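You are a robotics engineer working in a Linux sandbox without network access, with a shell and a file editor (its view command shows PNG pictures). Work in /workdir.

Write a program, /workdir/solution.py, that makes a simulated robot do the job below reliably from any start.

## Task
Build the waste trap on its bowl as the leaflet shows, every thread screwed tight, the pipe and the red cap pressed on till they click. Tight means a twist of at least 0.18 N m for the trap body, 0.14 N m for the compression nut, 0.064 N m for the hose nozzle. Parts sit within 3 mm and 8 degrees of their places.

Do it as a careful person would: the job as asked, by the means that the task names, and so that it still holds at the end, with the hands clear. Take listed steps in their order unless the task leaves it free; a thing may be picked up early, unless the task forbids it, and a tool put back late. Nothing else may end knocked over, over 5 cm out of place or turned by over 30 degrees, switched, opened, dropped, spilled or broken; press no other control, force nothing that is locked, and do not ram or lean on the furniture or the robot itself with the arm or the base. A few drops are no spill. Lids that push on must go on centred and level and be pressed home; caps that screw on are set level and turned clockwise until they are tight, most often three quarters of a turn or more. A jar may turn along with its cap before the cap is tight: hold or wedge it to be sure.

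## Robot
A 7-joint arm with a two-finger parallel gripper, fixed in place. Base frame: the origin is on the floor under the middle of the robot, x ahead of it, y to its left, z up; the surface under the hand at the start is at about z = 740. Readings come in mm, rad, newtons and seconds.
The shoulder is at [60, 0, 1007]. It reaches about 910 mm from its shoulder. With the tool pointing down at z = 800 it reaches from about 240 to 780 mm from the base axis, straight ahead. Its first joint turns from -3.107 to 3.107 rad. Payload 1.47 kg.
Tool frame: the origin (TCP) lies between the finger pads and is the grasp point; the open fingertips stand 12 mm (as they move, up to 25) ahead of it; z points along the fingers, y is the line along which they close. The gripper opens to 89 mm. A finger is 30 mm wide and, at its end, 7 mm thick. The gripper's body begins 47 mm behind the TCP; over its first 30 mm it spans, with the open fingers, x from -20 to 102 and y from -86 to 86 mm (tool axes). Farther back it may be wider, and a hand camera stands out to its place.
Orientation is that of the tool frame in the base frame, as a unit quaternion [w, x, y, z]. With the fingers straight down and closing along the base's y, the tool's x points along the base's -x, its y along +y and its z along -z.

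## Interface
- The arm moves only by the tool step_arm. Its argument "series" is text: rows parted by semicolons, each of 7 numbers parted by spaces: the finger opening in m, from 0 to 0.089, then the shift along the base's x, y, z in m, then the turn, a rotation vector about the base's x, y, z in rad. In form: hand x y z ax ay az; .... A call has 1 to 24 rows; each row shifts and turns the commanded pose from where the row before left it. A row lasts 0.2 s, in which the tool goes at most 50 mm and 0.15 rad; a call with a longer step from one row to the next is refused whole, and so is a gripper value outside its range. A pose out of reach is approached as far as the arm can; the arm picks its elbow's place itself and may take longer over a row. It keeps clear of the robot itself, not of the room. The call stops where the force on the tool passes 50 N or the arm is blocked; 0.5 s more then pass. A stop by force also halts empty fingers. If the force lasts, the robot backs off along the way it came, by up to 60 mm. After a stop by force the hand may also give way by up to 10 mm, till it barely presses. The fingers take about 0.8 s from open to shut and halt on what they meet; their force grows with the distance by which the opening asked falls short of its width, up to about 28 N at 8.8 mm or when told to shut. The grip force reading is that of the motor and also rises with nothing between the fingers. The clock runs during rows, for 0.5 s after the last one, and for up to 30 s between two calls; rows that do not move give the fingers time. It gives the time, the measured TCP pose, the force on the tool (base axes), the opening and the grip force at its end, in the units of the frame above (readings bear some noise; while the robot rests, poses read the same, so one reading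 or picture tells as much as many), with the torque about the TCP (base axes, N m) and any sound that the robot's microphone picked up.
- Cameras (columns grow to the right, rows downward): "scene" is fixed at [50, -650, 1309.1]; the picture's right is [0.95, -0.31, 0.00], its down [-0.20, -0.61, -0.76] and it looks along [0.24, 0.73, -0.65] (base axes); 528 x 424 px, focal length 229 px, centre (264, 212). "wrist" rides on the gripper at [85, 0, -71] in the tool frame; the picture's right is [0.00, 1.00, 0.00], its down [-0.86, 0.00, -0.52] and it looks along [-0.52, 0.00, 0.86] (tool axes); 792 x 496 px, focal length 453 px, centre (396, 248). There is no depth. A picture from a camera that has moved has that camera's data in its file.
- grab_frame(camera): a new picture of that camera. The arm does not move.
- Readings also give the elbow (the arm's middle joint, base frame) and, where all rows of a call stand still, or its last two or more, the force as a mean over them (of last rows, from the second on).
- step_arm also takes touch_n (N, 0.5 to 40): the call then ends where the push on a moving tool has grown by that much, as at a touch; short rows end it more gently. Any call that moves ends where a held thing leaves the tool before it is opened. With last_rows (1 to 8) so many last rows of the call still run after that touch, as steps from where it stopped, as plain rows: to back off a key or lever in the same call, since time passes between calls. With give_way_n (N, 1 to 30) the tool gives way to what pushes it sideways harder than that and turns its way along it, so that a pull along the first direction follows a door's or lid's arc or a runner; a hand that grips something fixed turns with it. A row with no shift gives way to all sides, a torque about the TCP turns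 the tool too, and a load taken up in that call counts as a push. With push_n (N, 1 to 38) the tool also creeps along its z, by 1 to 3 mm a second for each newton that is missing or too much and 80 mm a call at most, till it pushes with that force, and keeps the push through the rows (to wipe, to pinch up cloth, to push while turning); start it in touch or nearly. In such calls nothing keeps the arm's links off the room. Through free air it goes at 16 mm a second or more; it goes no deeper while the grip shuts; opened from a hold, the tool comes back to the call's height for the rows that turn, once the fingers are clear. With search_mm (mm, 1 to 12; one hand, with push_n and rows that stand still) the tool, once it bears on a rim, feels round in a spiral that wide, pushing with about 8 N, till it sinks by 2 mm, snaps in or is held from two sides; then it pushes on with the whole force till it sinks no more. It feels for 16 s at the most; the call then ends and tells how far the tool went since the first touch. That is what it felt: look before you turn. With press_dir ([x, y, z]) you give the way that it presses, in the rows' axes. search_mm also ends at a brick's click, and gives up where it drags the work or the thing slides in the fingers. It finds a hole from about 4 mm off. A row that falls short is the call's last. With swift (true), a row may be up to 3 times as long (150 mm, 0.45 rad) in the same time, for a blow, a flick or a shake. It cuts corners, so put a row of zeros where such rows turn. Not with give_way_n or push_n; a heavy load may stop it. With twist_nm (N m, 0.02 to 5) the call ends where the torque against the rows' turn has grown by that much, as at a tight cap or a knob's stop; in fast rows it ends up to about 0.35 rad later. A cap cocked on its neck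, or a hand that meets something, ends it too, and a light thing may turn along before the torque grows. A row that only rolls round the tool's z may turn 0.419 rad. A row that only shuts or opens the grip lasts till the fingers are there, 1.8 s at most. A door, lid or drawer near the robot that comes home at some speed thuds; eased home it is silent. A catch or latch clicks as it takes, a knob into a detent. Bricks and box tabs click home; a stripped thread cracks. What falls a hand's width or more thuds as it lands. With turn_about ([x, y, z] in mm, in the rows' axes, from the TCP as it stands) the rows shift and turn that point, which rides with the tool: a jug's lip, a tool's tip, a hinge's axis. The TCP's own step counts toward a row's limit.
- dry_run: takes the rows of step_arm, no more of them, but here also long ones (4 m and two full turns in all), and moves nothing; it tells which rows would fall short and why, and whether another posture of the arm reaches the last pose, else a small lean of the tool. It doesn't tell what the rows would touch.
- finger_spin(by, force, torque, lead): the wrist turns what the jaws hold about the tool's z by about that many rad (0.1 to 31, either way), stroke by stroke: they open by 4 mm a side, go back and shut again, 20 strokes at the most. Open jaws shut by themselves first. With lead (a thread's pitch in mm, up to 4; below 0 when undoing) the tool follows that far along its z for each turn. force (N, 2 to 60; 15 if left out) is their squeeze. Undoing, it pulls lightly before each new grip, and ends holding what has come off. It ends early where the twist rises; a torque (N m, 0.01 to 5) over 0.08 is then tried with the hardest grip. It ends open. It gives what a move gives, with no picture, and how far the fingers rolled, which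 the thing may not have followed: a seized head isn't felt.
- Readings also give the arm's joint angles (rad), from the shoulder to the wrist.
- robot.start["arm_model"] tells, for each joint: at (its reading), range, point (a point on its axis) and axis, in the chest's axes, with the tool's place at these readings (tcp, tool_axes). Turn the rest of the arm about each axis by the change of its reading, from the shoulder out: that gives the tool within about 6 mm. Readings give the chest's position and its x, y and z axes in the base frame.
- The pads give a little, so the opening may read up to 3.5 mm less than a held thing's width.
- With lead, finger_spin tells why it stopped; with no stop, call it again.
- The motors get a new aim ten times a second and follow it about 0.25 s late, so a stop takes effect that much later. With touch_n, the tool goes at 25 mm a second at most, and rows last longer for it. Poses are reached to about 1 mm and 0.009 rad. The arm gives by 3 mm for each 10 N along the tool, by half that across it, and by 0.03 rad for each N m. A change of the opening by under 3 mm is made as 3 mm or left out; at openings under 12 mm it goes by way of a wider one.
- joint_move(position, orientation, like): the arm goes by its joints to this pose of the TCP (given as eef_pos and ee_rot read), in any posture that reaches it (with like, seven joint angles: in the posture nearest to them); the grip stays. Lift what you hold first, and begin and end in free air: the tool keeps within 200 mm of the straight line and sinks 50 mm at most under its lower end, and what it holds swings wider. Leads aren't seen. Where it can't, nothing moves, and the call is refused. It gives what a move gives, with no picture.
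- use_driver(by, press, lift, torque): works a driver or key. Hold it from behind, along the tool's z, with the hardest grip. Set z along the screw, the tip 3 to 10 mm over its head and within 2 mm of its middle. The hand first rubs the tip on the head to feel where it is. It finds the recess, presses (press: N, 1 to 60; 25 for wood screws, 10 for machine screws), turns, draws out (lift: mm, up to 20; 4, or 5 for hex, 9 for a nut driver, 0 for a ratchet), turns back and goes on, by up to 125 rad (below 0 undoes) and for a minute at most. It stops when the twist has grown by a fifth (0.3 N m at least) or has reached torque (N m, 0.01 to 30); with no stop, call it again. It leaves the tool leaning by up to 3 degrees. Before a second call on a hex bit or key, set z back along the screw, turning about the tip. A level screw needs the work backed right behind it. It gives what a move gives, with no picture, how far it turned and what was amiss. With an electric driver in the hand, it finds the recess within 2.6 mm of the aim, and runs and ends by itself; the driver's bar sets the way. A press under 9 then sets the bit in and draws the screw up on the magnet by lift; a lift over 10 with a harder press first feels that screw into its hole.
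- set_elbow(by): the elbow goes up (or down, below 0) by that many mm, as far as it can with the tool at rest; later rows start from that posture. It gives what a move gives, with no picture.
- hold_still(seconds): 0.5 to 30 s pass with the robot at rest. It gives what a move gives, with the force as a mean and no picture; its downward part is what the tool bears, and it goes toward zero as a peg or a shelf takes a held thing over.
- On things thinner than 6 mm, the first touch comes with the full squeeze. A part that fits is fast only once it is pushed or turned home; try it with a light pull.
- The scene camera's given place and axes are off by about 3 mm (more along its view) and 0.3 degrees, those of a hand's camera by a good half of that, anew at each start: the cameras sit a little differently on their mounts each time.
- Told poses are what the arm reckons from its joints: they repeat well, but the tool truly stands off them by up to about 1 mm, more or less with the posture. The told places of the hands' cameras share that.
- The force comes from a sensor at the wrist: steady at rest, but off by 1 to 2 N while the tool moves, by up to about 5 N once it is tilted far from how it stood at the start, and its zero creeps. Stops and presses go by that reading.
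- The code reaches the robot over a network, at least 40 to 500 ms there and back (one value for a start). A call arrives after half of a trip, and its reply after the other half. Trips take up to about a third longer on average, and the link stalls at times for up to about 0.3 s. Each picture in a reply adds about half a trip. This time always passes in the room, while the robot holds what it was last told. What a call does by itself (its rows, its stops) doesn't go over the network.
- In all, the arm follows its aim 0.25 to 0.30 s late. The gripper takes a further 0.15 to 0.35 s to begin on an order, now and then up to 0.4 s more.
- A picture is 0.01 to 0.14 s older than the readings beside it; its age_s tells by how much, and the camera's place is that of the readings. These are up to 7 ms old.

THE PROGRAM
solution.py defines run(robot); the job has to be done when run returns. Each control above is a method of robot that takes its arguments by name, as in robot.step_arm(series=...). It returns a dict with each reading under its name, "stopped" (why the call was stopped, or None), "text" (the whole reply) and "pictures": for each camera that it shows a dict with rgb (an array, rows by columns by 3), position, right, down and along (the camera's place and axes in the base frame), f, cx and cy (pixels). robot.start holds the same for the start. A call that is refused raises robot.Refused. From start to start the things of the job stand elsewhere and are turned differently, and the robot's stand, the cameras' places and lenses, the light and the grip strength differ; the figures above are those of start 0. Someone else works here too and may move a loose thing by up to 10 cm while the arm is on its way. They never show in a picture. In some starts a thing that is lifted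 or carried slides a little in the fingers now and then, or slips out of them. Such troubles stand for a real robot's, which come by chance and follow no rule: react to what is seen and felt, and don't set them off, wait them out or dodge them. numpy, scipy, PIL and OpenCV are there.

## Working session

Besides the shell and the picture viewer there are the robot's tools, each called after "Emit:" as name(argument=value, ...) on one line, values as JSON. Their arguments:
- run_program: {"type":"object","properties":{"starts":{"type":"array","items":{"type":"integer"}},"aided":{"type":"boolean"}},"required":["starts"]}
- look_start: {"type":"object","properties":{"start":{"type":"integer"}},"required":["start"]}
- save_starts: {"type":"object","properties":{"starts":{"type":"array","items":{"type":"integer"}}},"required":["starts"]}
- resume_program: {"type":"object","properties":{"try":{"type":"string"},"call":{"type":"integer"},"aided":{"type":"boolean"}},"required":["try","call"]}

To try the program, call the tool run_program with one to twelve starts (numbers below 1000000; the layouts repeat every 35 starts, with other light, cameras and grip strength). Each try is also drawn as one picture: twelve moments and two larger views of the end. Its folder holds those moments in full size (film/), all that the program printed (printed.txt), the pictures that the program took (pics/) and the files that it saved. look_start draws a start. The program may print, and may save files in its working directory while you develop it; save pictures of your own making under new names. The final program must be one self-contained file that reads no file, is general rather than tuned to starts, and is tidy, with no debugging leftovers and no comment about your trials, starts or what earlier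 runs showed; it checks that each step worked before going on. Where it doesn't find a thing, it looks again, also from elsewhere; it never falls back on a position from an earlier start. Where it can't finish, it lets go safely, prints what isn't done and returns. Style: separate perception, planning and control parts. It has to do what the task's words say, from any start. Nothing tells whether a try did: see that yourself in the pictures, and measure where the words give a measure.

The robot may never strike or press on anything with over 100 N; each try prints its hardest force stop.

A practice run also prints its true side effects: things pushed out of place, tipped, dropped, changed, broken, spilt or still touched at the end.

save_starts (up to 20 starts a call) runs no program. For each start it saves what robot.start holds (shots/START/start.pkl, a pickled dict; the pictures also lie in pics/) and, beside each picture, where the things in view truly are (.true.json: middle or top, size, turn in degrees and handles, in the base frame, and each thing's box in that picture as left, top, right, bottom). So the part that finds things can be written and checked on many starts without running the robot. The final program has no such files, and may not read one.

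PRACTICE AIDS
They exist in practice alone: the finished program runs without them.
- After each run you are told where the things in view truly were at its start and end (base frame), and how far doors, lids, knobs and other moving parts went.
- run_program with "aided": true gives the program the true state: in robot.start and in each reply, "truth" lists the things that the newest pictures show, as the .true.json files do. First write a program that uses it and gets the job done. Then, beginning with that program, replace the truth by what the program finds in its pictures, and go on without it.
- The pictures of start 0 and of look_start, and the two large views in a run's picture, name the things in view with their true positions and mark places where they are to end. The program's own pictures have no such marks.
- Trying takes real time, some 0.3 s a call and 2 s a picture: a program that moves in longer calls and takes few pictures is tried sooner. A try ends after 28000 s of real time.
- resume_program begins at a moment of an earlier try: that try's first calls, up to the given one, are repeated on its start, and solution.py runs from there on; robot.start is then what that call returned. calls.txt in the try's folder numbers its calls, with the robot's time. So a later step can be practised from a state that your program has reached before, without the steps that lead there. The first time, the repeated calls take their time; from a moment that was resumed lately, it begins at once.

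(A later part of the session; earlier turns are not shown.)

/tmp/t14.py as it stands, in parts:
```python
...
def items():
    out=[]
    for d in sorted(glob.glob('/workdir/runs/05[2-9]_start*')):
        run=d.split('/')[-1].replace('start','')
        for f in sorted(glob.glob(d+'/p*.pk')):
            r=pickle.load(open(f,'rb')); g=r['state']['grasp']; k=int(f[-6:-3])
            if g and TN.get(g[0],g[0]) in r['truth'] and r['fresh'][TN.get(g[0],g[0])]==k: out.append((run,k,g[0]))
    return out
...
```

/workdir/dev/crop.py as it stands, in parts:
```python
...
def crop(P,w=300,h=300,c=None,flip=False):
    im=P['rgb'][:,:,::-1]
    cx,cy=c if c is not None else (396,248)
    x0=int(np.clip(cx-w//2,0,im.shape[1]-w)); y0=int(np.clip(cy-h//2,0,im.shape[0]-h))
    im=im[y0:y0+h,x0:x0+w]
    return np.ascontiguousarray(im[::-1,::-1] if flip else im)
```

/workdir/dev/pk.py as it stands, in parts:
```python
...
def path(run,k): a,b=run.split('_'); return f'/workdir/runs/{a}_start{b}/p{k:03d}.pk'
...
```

Emit:
run_program(starts=[355,356,357,358,359,360,361,362,363,364,365,366])

```text
start 355: the program ran to its end; ended at 1258 s after 582 calls; force stops 0; side effects: none; picture: runs/089_start355/film.png
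truly, at the start (base frame, mm): trap bowl stand middle [501.0, 392.0, 770.0], turned -168.0 degrees; sealing ring middle [273.0, 528.0, 768.0], turned -55.0 degrees; compression washer middle [215.0, 609.0, 769.0], turned -55.0 degrees; flat washer middle [717.0, 84.0, 768.0], turned -34.0 degrees; trap body middle [415.0, 577.0, 787.0], turned 49.0 degrees; compression nut middle [371.0, 729.0, 761.0], turned -34.0 degrees; inlet pipe middle [841.0, 164.0, 764.0], turned -31.0 degrees; hose nozzle middle [733.0, 161.0, 769.0], turned -123.0 degrees; blanking cap middle [517.0, 179.0, 746.0], turned -95.0 degrees; trap parts board middle [301.0, 609.0, 754.0], turned -55.0 degrees
truly, at the end (base frame, mm): trap bowl stand middle [499.0, 392.0, 770.0], turned 180.0 degrees; flat washer middle [499.0, 392.0, 912.0], turned 2.0 degrees; trap body middle [499.0, 379.0, 825.0], turned -179.0 degrees; compression nut middle [499.0, 392.0, 858.0], turned -72.0 degrees; inlet pipe middle [523.0, 391.0, 875.0], turned 179.0 degrees; hose nozzle middle [565.0, 390.0, 908.0], turned -114.0 degrees; blanking cap middle [565.0, 390.0, 921.0], turned -2.0 degrees; trap leaflet middle [701.0, 599.0, 873.0], turned -45.0 degrees; trap parts board middle [301.0, 609.0, 754.0], turned -55.0 degrees; inlet parts board middle [706.0, 175.0, 759.0], turned -34.0 degrees
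red cap: it is no longer where it was
The trap is built.

start 356: the program ran to its end; ended at 1320 s after 583 calls; force stops 0; side effects: none; picture: runs/089_start356/film.png
truly, at the start (base frame, mm): trap bowl stand middle [501.0, 417.0, 770.0], turned -9.0 degrees; sealing ring middle [246.0, 558.0, 768.0], turned -27.0 degrees; compression washer middle [157.0, 603.0, 769.0], turned -27.0 degrees; flat washer middle [674.0, 110.0, 768.0], turned -43.0 degrees; trap body middle [289.0, 763.0, 787.0], turned -120.0 degrees; compression nut middle [359.0, 623.0, 759.0], turned 150.0 degrees; inlet pipe middle [679.0, 239.0, 771.0], turned -38.0 degrees; hose nozzle middle [743.0, 143.0, 769.0], turned -26.0 degrees; blanking cap middle [618.0, 101.0, 758.0], turned 88.0 degrees; trap parts board middle [233.0, 643.0, 754.0], turned -27.0 degrees
truly, at the end (base frame, mm): trap bowl stand middle [500.0, 416.0, 770.0], turned -16.0 degrees; flat washer middle [501.0, 416.0, 912.0], turned -4.0 degrees; trap body middle [504.0, 429.0, 825.0], turned -16.0 degrees; compression nut middle [500.0, 416.0, 858.0], turned -171.0 degrees; inlet pipe middle [476.0, 422.0, 875.0], turned -15.0 degrees; hose nozzle middle [436.0, 433.0, 908.0], turned -47.0 degrees; blanking cap middle [436.0, 433.0, 921.0], turned 148.0 degrees; trap leaflet middle [688.0, 611.0, 873.0], turned -41.0 degrees; inlet parts board middle [678.0, 202.0, 759.0], turned -43.0 degrees
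trap body: it is no longer where it was
The trap is built.

start 357: the program ran to its end; ended at 1360 s after 557 calls; force stops 0; side effects: none; picture: runs/089_start357/film.png
truly, at the start (base frame, mm): trap bowl stand middle [361.0, 350.0, 770.0], turned -149.0 degrees; sealing ring middle [114.0, 448.0, 768.0], turned -44.0 degrees; compression washer middle [43.0, 518.0, 769.0], turned -44.0 degrees; flat washer middle [512.0, 58.0, 768.0], turned -56.0 degrees; trap body middle [279.0, 551.0, 787.0], turned -109.0 degrees; compression nut middle [117.0, 634.0, 761.0], turned 135.0 degrees; inlet pipe middle [549.0, 154.0, 771.0], turned 126.0 degrees; hose nozzle middle [492.0, 128.0, 769.0], turned 147.0 degrees; blanking cap middle [402.0, 115.0, 758.0], turned -62.0 degrees; inlet parts board middle [535.0, 147.0, 759.0], turned -56.0 degrees; trap leaflet middle [581.0, 502.0, 873.0], turned -44.0 degrees
truly, at the end (base frame, mm): trap bowl stand middle [361.0, 350.0, 770.0], turned -153.0 degrees; flat washer middle [361.0, 350.0, 912.0], turned -17.0 degrees; trap body middle [366.0, 338.0, 825.0], turned -157.0 degrees; compression nut middle [361.0, 350.0, 858.0], turned 89.0 degrees; inlet pipe middle [383.0, 361.0, 875.0], turned -153.0 degrees; hose nozzle middle [420.0, 380.0, 908.0], turned 169.0 degrees; blanking cap middle [420.0, 380.0, 921.0], turned -94.0 degrees; trap leaflet middle [581.0, 502.0, 873.0], turned -44.0 degrees; inlet parts board middle [535.0, 147.0, 759.0], turned -56.0 degrees; trap parts board middle [127.0, 533.0, 754.0], turned -45.0 degrees
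sealing ring: it has left the fingers
compression washer: it has shifted in the fingers
The trap is built.

start 358: the program ran to its end; ended at 1187 s after 492 calls; force stops 0; side effects: none; picture: runs/089_start358/film.png
truly, at the start (base frame, mm): trap bowl stand middle [358.0, 354.0, 770.0], turned 7.0 degrees; sealing ring middle [163.0, 489.0, 768.0], turned -41.0 degrees; compression washer middle [87.0, 555.0, 769.0], turned -41.0 degrees; flat washer middle [520.0, 72.0, 768.0], turned -49.0 degrees; trap body middle [299.0, 614.0, 787.0], turned 60.0 degrees; compression nut middle [122.0, 666.0, 761.0], turned -167.0 degrees; inlet pipe middle [587.0, 200.0, 797.0], turned -49.0 degrees; hose nozzle middle [609.0, 84.0, 769.0], turned -46.0 degrees; blanking cap middle [554.0, 325.0, 758.0], turned -112.0 degrees; inlet parts board middle [533.0, 164.0, 759.0], turned -49.0 degrees
truly, at the end (base frame, mm): trap bowl stand middle [355.0, 354.0, 770.0], turned -4.0 degrees; flat washer middle [356.0, 354.0, 912.0], turned -2.0 degrees; trap body middle [356.0, 367.0, 825.0], turned -5.0 degrees; compression nut middle [355.0, 354.0, 858.0], turned 144.0 degrees; inlet pipe middle [330.0, 355.0, 875.0], turned -4.0 degrees; hose nozzle middle [289.0, 358.0, 908.0], turned -46.0 degrees; blanking cap middle [289.0, 358.0, 921.0], turned 12.0 degrees; trap leaflet middle [567.0, 585.0, 873.0], turned -49.0 degrees; inlet parts board middle [533.0, 164.0, 759.0], turned -49.0 degrees; trap parts board middle [171.0, 575.0, 754.0], turned -41.0 degrees
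The trap is built.

start 359: the program ran to its end; ended at 1127 s after 548 calls; force stops 0; side effects: none; picture: runs/089_start359/film.png
truly, at the start (base frame, mm): trap bowl stand middle [280.0, 333.0, 770.0], turned 144.0 degrees; sealing ring middle [132.0, 474.0, 768.0], turned -54.0 degrees; compression washer middle [73.0, 555.0, 769.0], turned -54.0 degrees; flat washer middle [552.0, 110.0, 768.0], turned -48.0 degrees; trap body middle [180.0, 573.0, 787.0], turned -133.0 degrees; compression nut middle [100.0, 661.0, 760.0], turned -174.0 degrees; inlet pipe middle [663.0, 138.0, 764.0], turned -42.0 degrees; hose nozzle middle [584.0, 36.0, 757.0], turned -86.0 degrees; blanking cap middle [597.0, 306.0, 758.0], turned 135.0 degrees; inlet parts board middle [564.0, 202.0, 759.0], turned -48.0 degrees
truly, at the end (base frame, mm): trap bowl stand middle [279.0, 331.0, 770.0], turned 135.0 degrees; flat washer middle [279.0, 331.0, 912.0], turned -2.0 degrees; trap body middle [270.0, 322.0, 825.0], turned 135.0 degrees; compression nut middle [279.0, 331.0, 858.0], turned 119.0 degrees; inlet pipe middle [297.0, 314.0, 875.0], turned 135.0 degrees; hose nozzle middle [326.0, 285.0, 908.0], turned 72.0 degrees; blanking cap middle [326.0, 285.0, 921.0], turned 149.0 degrees; trap parts board middle [159.0, 556.0, 754.0], turned -54.0 degrees; inlet parts board middle [564.0, 202.0, 759.0], turned -48.0 degrees
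sealing ring: it has left the fingers
The trap is built.

start 360: the program ran to its end; ended at 1279 s after 603 calls; force stops 0; side effects: none; picture: runs/089_start360/film.png
truly, at the start (base frame, mm): trap bowl stand middle [482.0, 99.0, 770.0], turned -67.0 degrees; sealing ring middle [394.0, 360.0, 768.0], turned -99.0 degrees; compression washer middle [410.0, 459.0, 769.0], turned -99.0 degrees; flat washer middle [405.0, -283.0, 768.0], turned -89.0 degrees; trap body middle [607.0, 369.0, 787.0], turned -177.0 degrees; compression nut middle [618.0, 475.0, 758.0], turned 103.0 degrees; inlet pipe middle [494.0, -306.0, 771.0], turned -72.0 degrees; hose nozzle middle [555.0, -216.0, 769.0], turned 179.0 degrees; blanking cap middle [584.0, -112.0, 758.0], turned 71.0 degrees; trap parts board middle [471.0, 398.0, 754.0], turned -99.0 degrees
truly, at the end (base frame, mm): trap bowl stand middle [480.0, 99.0, 770.0], turned -67.0 degrees; flat washer middle [479.0, 100.0, 912.0], turned -37.0 degrees; trap body middle [491.0, 105.0, 825.0], turned -65.0 degrees; compression nut middle [480.0, 99.0, 858.0], turned 0.0 degrees; inlet pipe middle [470.0, 122.0, 875.0], turned -68.0 degrees; hose nozzle middle [455.0, 161.0, 908.0], turned -121.0 degrees; blanking cap middle [455.0, 161.0, 921.0], turned 8.0 degrees; trap leaflet middle [767.0, 4.0, 873.0], turned -87.0 degrees; trap parts board middle [471.0, 399.0, 754.0], turned -100.0 degrees; inlet parts board middle [473.0, -221.0, 759.0], turned -89.0 degrees
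sealing ring: it has left the fingers
compression nut: it is no longer where it was
The trap is built.

start 361: the program ran to its end; ended at 1230 s after 543 calls; force stops 0; side effects: none; picture: runs/089_start361/film.png
truly, at the start (base frame, mm): trap bowl stand middle [385.0, 378.0, 770.0], turned 94.0 degrees; sealing ring middle [174.0, 524.0, 768.0], turned -56.0 degrees; compression washer middle [118.0, 607.0, 769.0], turned -56.0 degrees; flat washer middle [634.0, 113.0, 768.0], turned -37.0 degrees; trap body middle [17.0, 704.0, 767.0], turned 32.0 degrees; compression nut middle [192.0, 650.0, 761.0], turned 109.0 degrees; inlet pipe middle [673.0, 252.0, 797.0], turned -36.0 degrees; hose nozzle middle [618.0, 197.0, 769.0], turned 46.0 degrees; trap parts board middle [204.0, 605.0, 754.0], turned -56.0 degrees
truly, at the end (base frame, mm): trap bowl stand middle [385.0, 378.0, 770.0], turned 92.0 degrees; flat washer middle [385.0, 378.0, 912.0], turned 3.0 degrees; trap body middle [372.0, 378.0, 825.0], turned 92.0 degrees; compression nut middle [385.0, 378.0, 858.0], turned 65.0 degrees; inlet pipe middle [385.0, 353.0, 875.0], turned 91.0 degrees; hose nozzle middle [386.0, 312.0, 908.0], turned 112.0 degrees; blanking cap middle [386.0, 312.0, 921.0], turned -25.0 degrees; trap leaflet middle [580.0, 651.0, 873.0], turned -48.0 degrees; trap parts board middle [204.0, 605.0, 754.0], turned -56.0 degrees; inlet parts board middle [628.0, 205.0, 759.0], turned -37.0 degrees
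The trap is built.

start 362: the program ran to its end; ended at 1293 s after 611 calls; force stops 0; side effects: none; picture: runs/089_start362/film.png
truly, at the start (base frame, mm): trap bowl stand middle [254.0, 420.0, 770.0], turned 170.0 degrees; sealing ring middle [36.0, 578.0, 768.0], turned -59.0 degrees; compression washer middle [-14.0, 664.0, 769.0], turned -59.0 degrees; flat washer middle [544.0, 102.0, 768.0], turned -41.0 degrees; trap body middle [218.0, 630.0, 787.0], turned 39.0 degrees; compression nut middle [114.0, 630.0, 761.0], turned 102.0 degrees; inlet pipe middle [594.0, 237.0, 797.0], turned -41.0 degrees; hose nozzle middle [527.0, 184.0, 769.0], turned 75.0 degrees; blanking cap middle [497.0, 309.0, 758.0], turned -144.0 degrees; inlet parts board middle [545.0, 194.0, 759.0], turned -41.0 degrees; trap leaflet middle [550.0, 602.0, 873.0], turned -44.0 degrees
truly, at the end (base frame, mm): trap bowl stand middle [253.0, 419.0, 770.0], turned 163.0 degrees; flat washer middle [253.0, 419.0, 912.0], turned 16.0 degrees; trap body middle [249.0, 406.0, 825.0], turned 162.0 degrees; compression nut middle [253.0, 419.0, 858.0], turned 63.0 degrees; inlet pipe middle [277.0, 413.0, 875.0], turned 166.0 degrees; hose nozzle middle [317.0, 403.0, 908.0], turned 50.0 degrees; blanking cap middle [317.0, 403.0, 921.0], turned -84.0 degrees; trap leaflet middle [550.0, 602.0, 873.0], turned -44.0 degrees; trap parts board middle [71.0, 657.0, 754.0], turned -59.0 degrees
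sealing ring: it has left the fingers
sealing ring: it does not go on
flat washer: it has left the fingers
The trap is built.

start 363: the program ran to its end; ended at 1792 s after 853 calls; force stops 0; side effects: none; picture: runs/089_start363/film.png
truly, at the start (base frame, mm): trap bowl stand middle [339.0, 419.0, 770.0], turned 37.0 degrees; sealing ring middle [59.0, 573.0, 768.0], turned -62.0 degrees; compression washer middle [13.0, 662.0, 769.0], turned -62.0 degrees; flat washer middle [489.0, 154.0, 768.0], turned -50.0 degrees; trap body middle [180.0, 605.0, 787.0], turned -175.0 degrees; compression nut middle [109.0, 766.0, 761.0], turned -17.0 degrees; inlet pipe middle [670.0, 253.0, 765.0], turned -83.0 degrees; hose nozzle middle [479.0, 251.0, 769.0], turned 53.0 degrees; blanking cap middle [388.0, 173.0, 758.0], turned 57.0 degrees; trap parts board middle [98.0, 650.0, 754.0], turned -62.0 degrees
truly, at the end (base frame, mm): trap bowl stand middle [339.0, 419.0, 770.0], turned 34.0 degrees; flat washer middle [339.0, 418.0, 912.0], turned -21.0 degrees; trap body middle [332.0, 430.0, 825.0], turned 31.0 degrees; compression nut middle [339.0, 419.0, 858.0], turned -87.0 degrees; inlet pipe middle [319.0, 404.0, 875.0], turned 35.0 degrees; hose nozzle middle [285.0, 381.0, 908.0], turned 69.0 degrees; blanking cap middle [285.0, 381.0, 921.0], turned 19.0 degrees; trap leaflet middle [532.0, 635.0, 873.0], turned -46.0 degrees; inlet parts board middle [504.0, 245.0, 759.0], turned -50.0 degrees; trap parts board middle [98.0, 650.0, 754.0], turned -62.0 degrees
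sealing ring: it has left the fingers
trap body: it does not face as it should
trap body: the fingers missed it
trap body: it has left the fingers
trap body: it has left the fingers
The trap is built.

start 364: the program ran to its end; ended at 1006 s after 489 calls; force stops 0; side effects: none; picture: runs/089_start364/film.png
truly, at the start (base frame, mm): trap bowl stand middle [301.0, 327.0, 770.0], turned -49.0 degrees; sealing ring middle [97.0, 448.0, 768.0], turned -47.0 degrees; compression washer middle [29.0, 522.0, 769.0], turned -47.0 degrees; flat washer middle [484.0, 37.0, 768.0], turned -50.0 degrees; trap body middle [260.0, 550.0, 787.0], turned -63.0 degrees; compression nut middle [98.0, 666.0, 761.0], turned 159.0 degrees; inlet pipe middle [554.0, 163.0, 797.0], turned -50.0 degrees; hose nozzle middle [484.0, 140.0, 769.0], turned -63.0 degrees; blanking cap middle [489.0, 242.0, 758.0], turned -71.0 degrees; trap parts board middle [115.0, 533.0, 754.0], turned -47.0 degrees; trap leaflet middle [470.0, 602.0, 873.0], turned -48.0 degrees
truly, at the end (base frame, mm): trap bowl stand middle [301.0, 327.0, 770.0], turned -51.0 degrees; flat washer middle [301.0, 327.0, 912.0], turned -1.0 degrees; trap body middle [311.0, 335.0, 825.0], turned -51.0 degrees; compression nut middle [301.0, 327.0, 858.0], turned 105.0 degrees; inlet pipe middle [285.0, 346.0, 875.0], turned -51.0 degrees; hose nozzle middle [259.0, 378.0, 908.0], turned 40.0 degrees; blanking cap middle [259.0, 378.0, 921.0], turned -120.0 degrees; trap parts board middle [115.0, 533.0, 754.0], turned -47.0 degrees; trap leaflet middle [470.0, 602.0, 873.0], turned -48.0 degrees; inlet parts board middle [499.0, 128.0, 759.0], turned -50.0 degrees
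The trap is built.

start 365: the program ran to its end; ended at 1112 s after 573 calls; force stops 0; side effects: none; picture: runs/089_start365/film.png
truly, at the start (base frame, mm): trap bowl stand middle [391.0, 447.0, 770.0], turned 61.0 degrees; sealing ring middle [223.0, 586.0, 768.0], turned -24.0 degrees; compression washer middle [132.0, 627.0, 769.0], turned -24.0 degrees; flat washer middle [620.0, 163.0, 768.0], turned -45.0 degrees; trap body middle [308.0, 703.0, 787.0], turned 14.0 degrees; compression nut middle [53.0, 639.0, 758.0], turned -161.0 degrees; inlet pipe middle [588.0, 242.0, 774.0], turned -87.0 degrees; hose nozzle middle [703.0, 169.0, 769.0], turned 74.0 degrees; blanking cap middle [535.0, 203.0, 758.0], turned 70.0 degrees; inlet parts board middle [628.0, 255.0, 759.0], turned -45.0 degrees
truly, at the end (base frame, mm): trap bowl stand middle [390.0, 446.0, 770.0], turned 60.0 degrees; flat washer middle [391.0, 446.0, 912.0], turned 5.0 degrees; trap body middle [379.0, 452.0, 825.0], turned 60.0 degrees; compression nut middle [390.0, 446.0, 858.0], turned 81.0 degrees; inlet pipe middle [378.0, 425.0, 875.0], turned 59.0 degrees; hose nozzle middle [356.0, 389.0, 908.0], turned 113.0 degrees; blanking cap middle [356.0, 389.0, 921.0], turned 121.0 degrees; trap leaflet middle [626.0, 662.0, 873.0], turned -44.0 degrees; inlet parts board middle [628.0, 255.0, 759.0], turned -45.0 degrees; trap parts board middle [206.0, 670.0, 754.0], turned -24.0 degrees
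The trap is built.

start 366: the program ran to its end; ended at 1238 s after 583 calls; force stops 0; side effects: none; picture: runs/089_start366/film.png
truly, at the start (base frame, mm): trap bowl stand middle [315.0, 396.0, 770.0], turned 156.0 degrees; sealing ring middle [160.0, 567.0, 768.0], turned -41.0 degrees; compression washer middle [84.0, 633.0, 769.0], turned -41.0 degrees; flat washer middle [575.0, 174.0, 768.0], turned -41.0 degrees; trap body middle [347.0, 674.0, 784.0], turned 18.0 degrees; compression nut middle [137.0, 811.0, 758.0], turned 4.0 degrees; inlet pipe middle [625.0, 310.0, 797.0], turned -41.0 degrees; hose nozzle middle [682.0, 214.0, 769.0], turned 41.0 degrees; blanking cap middle [478.0, 300.0, 758.0], turned 80.0 degrees; trap parts board middle [168.0, 653.0, 754.0], turned -41.0 degrees
truly, at the end (base frame, mm): trap bowl stand middle [313.0, 397.0, 770.0], turned 154.0 degrees; flat washer middle [313.0, 398.0, 912.0], turned -11.0 degrees; trap body middle [308.0, 385.0, 825.0], turned 155.0 degrees; compression nut middle [313.0, 397.0, 857.0], turned 26.0 degrees; inlet pipe middle [336.0, 387.0, 875.0], turned 156.0 degrees; hose nozzle middle [374.0, 370.0, 908.0], turned 19.0 degrees; blanking cap middle [374.0, 370.0, 921.0], turned 69.0 degrees; inlet parts board middle [577.0, 267.0, 759.0], turned -41.0 degrees; trap parts board middle [168.0, 653.0, 754.0], turned -41.0 degrees; trap leaflet middle [562.0, 675.0, 873.0], turned -45.0 degrees
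The trap is built.
```

```bash
cd /workdir; cmp solution.py dev/cand_089.py && echo same; ls runs/089_start355 runs/089_start355/film; python3 - <<'E'
from PIL import Image
im=Image.open('/workdir/runs/089_start355/film.png'); print(im.size)
E
```

```text
same
runs/089_start355:
calls.txt
film
film.png
pics
printed.txt
solution.py

runs/089_start355/film:
00_0s.png
01_36s.png
02_91s.png
03_141s.png
04_206s.png
05_307s.png
06_390s.png
07_552s.png
08_771s.png
09_1008s.png
10_1119s.png
11_1258s.png
(1280, 1000)
```

View /workdir/runs/089_start363/film.png

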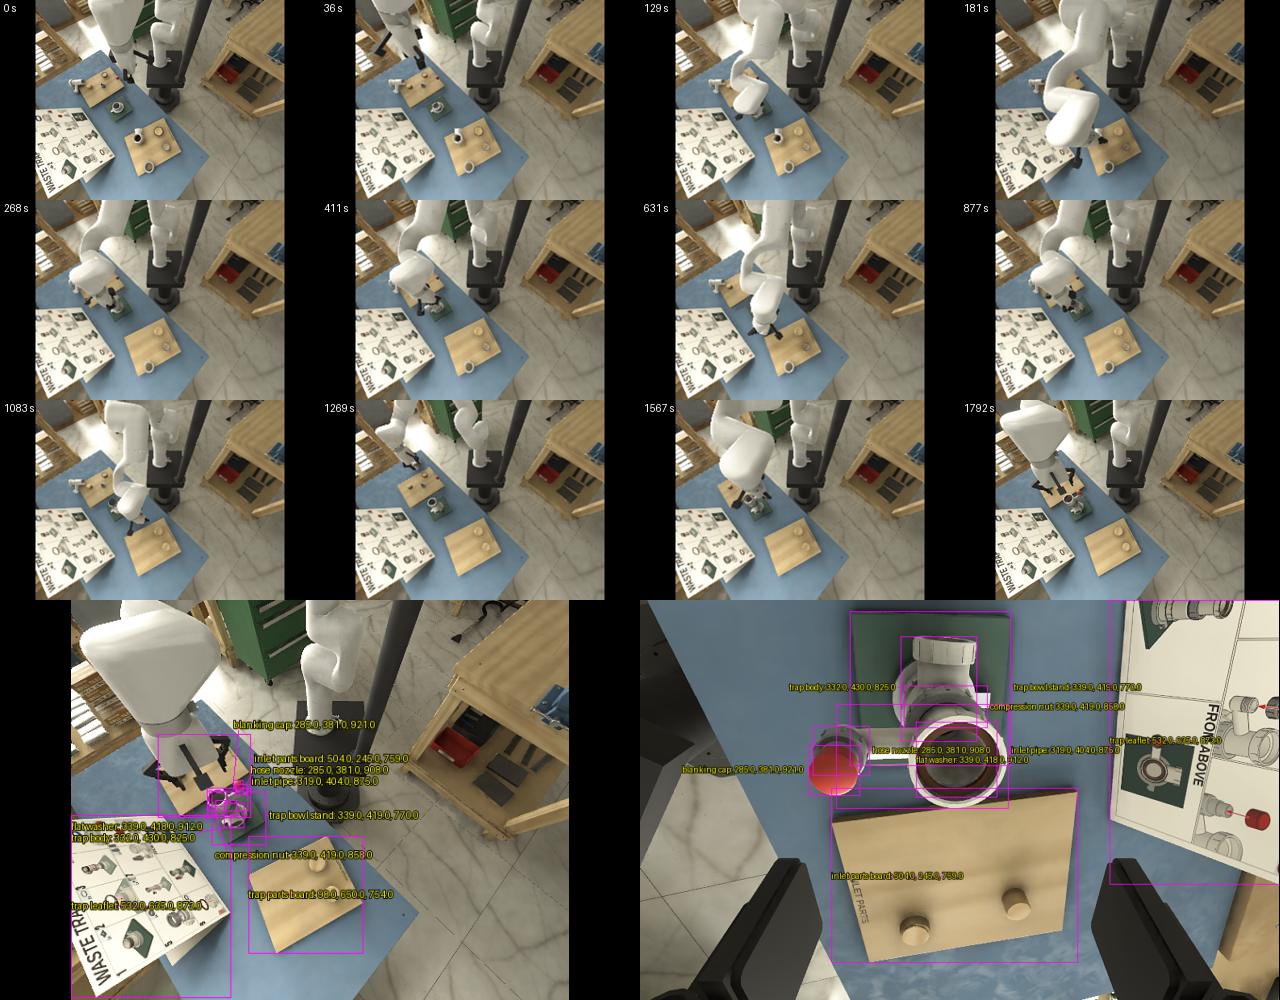

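```bash
cd /workdir; python3 - <<'E'
from PIL import Image, ImageDraw
import glob
ds=sorted(glob.glob('runs/089_start*'))
M=Image.new('RGB',(3*560,4*350))
for i,d in enumerate(ds):
    im=Image.open(d+'/film.png').crop((640,600,1280,1000)).resize((560,350)); ImageDraw.Draw(im).text((5,5),d[-3:],fill='red')
    M.paste(im,(i%3*560,i//3*350))
M.save('out/end089.png')
E
head -30 runs/089_start363/calls.txt | cut -c1-200; ls runs/089_start363/pics | wc -l; ls runs/089_start363/pics | head -8
```

```text
1 0.9 s step_arm
2 4.1 s joint_move
3 5.1 s step_arm
4 5.3 s grab_frame
5 6.9 s joint_move
6 7.8 s step_arm
7 8.0 s grab_frame
8 9.6 s joint_move
9 10.5 s step_arm
10 10.8 s grab_frame
11 13.1 s joint_move
12 14.9 s step_arm
13 15.1 s grab_frame
14 17.4 s joint_move
15 19.2 s step_arm
16 19.4 s grab_frame
17 21.7 s joint_move
18 23.5 s step_arm
19 23.7 s grab_frame
20 26.1 s joint_move
21 28.0 s step_arm
22 28.2 s grab_frame
23 30.0 s joint_move
24 31.0 s step_arm
25 31.2 s grab_frame
26 33.9 s joint_move
27 35.6 s step_arm
28 35.9 s grab_frame
29 38.5 s joint_move
30 40.2 s step_arm
270
000_scene.json
000_scene.png
000_wrist.json
000_wrist.png
005_wrist.json
005_wrist.png
008_wrist.json
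008_wrist.png
```

View /workdir/out/end089.png

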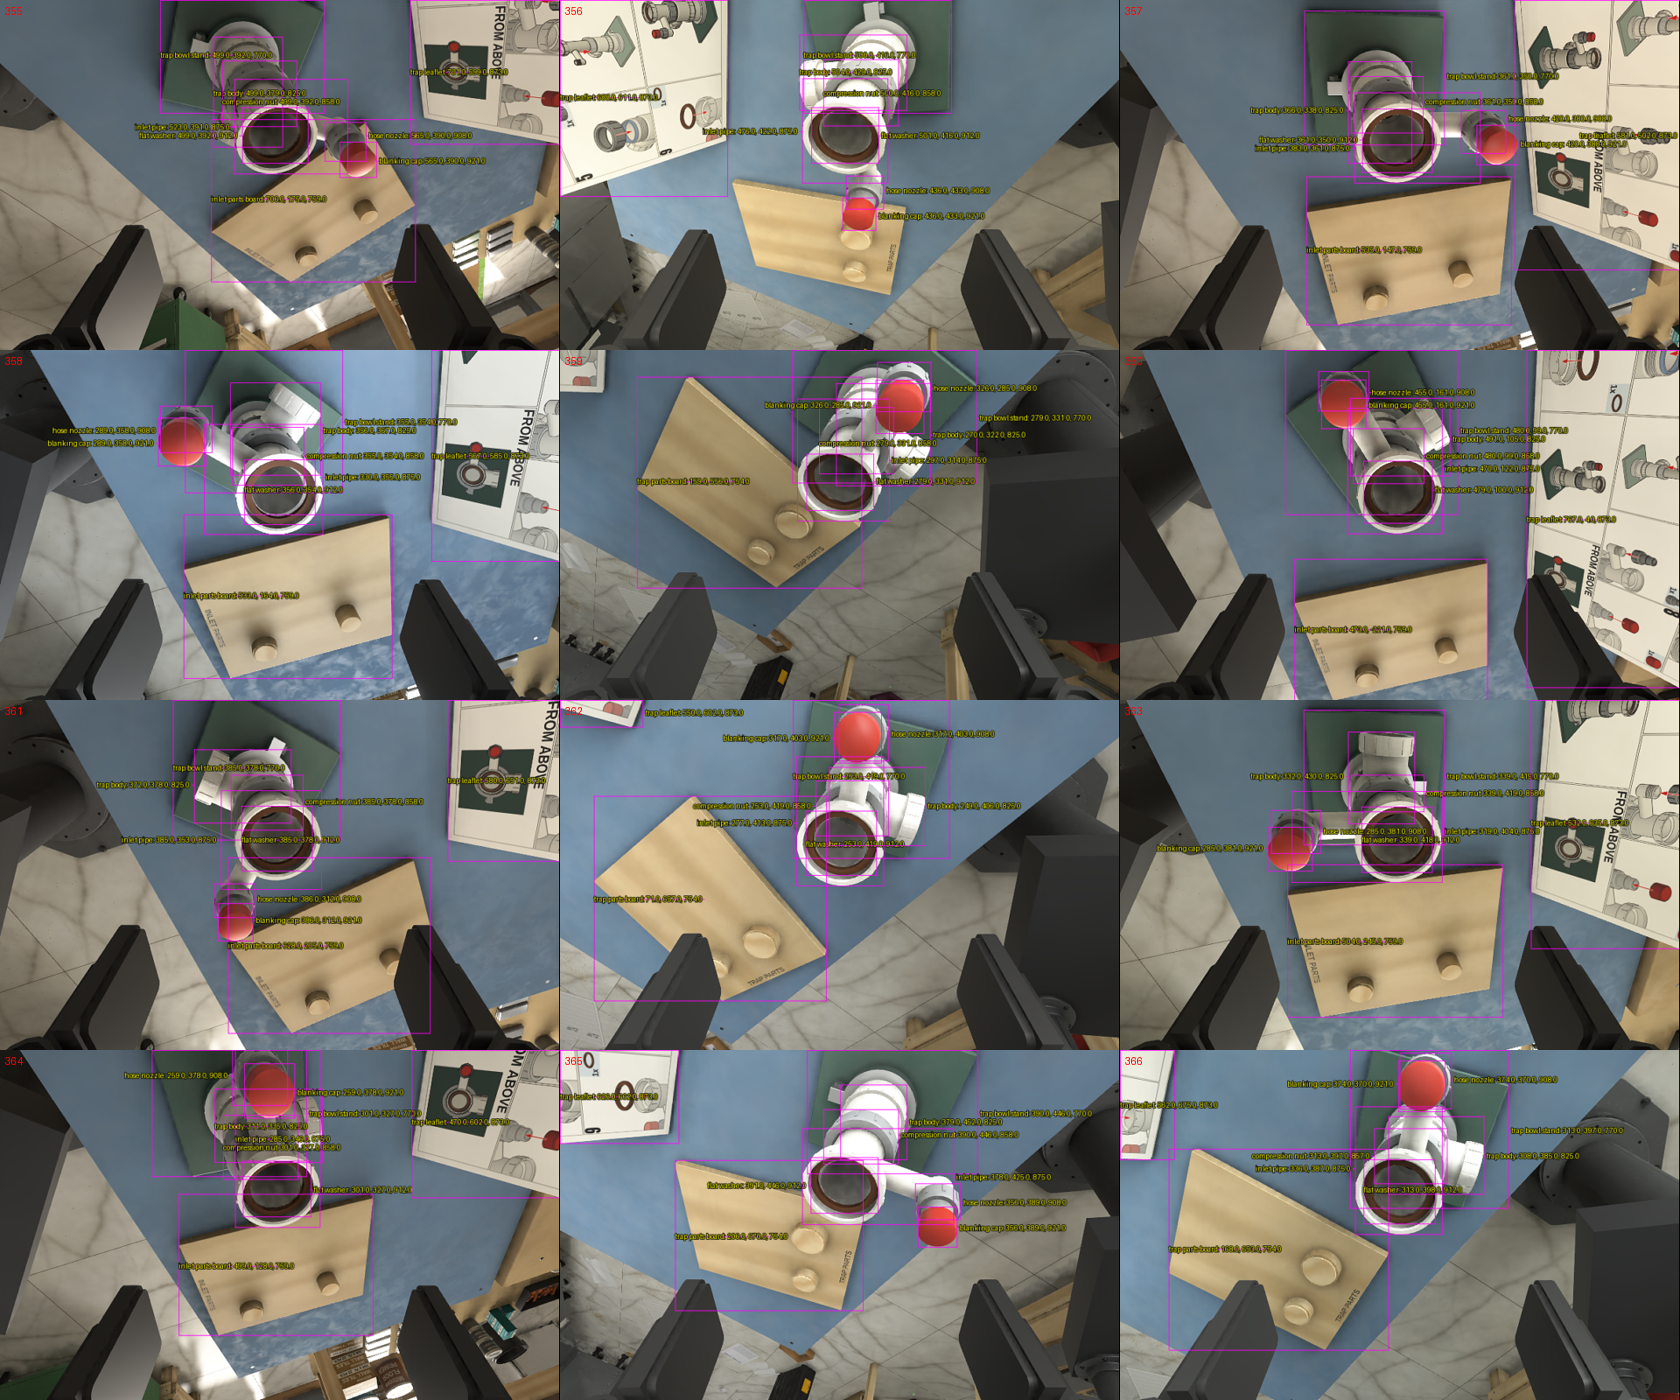

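```bash
cd /workdir; python3 - <<'E'
from PIL import Image, ImageDraw
import glob,os
d='runs/089_start363'
T={int(l.split()[0]):(float(l.split()[1]),l.split()[3]) for l in open(d+'/calls.txt') if l[0].isdigit()}
fs=[f for f in sorted(glob.glob(d+'/pics/*_wrist.png'))]
sel=[f for f in fs if 150<T.get(int(os.path.basename(f)[:3]),(0,))[0]<900]
print(len(sel),[ (os.path.basename(f)[:3],T[int(os.path.basename(f)[:3])][0]) for f in sel])
print([(k,v[0]) for k,v in T.items() if v[1]=='finger_spin'])
w,h=264,165; n=7
M=Image.new('RGB',(n*w,((len(sel)+n-1)//n)*h))
for i,f in enumerate(sel):
    k=int(os.path.basename(f)[:3]); im=Image.open(f).convert('RGB').resize((w,h)); ImageDraw.Draw(im).text((3,3),f'{k} {T[k][0]:.0f}s',fill='red')
    M.paste(im,(i%n*w,i//n*h))
M.save('out/m.png'); print(M.size)
E
```

```text
42 [('081', 160.8), ('084', 166.7), ('089', 172.1), ('108', 202.7), ('111', 207.9), ('116', 225.0), ('120', 232.6), ('127', 249.8), ('134', 271.7), ('139', 285.5), ('184', 423.2), ('189', 439.1), ('194', 458.7), ('230', 513.9), ('241', 532.2), ('247', 543.9), ('251', 552.7), ('266', 575.6), ('271', 586.6), ('275', 593.4), ('279', 599.9), ('284', 607.0), ('290', 614.3), ('301', 630.3), ('306', 641.3), ('310', 646.6), ('316', 661.0), ('327', 685.0), ('332', 692.2), ('337', 704.5), ('342', 712.2), ('349', 726.2), ('355', 739.5), ('360', 745.2), ('369', 760.9), ('374', 770.5), ('381', 788.7), ('387', 799.7), ('391', 812.0), ('403', 847.5), ('408', 892.5), ('412', 899.2)]
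[(146, 313.9), (147, 328.1), (148, 342.7), (405, 862.3), (406, 876.5), (407, 891.0), (545, 1175.0), (546, 1188.8), (547, 1202.7), (708, 1531.0), (709, 1545.5), (710, 1559.0)]
(1848, 990)
```

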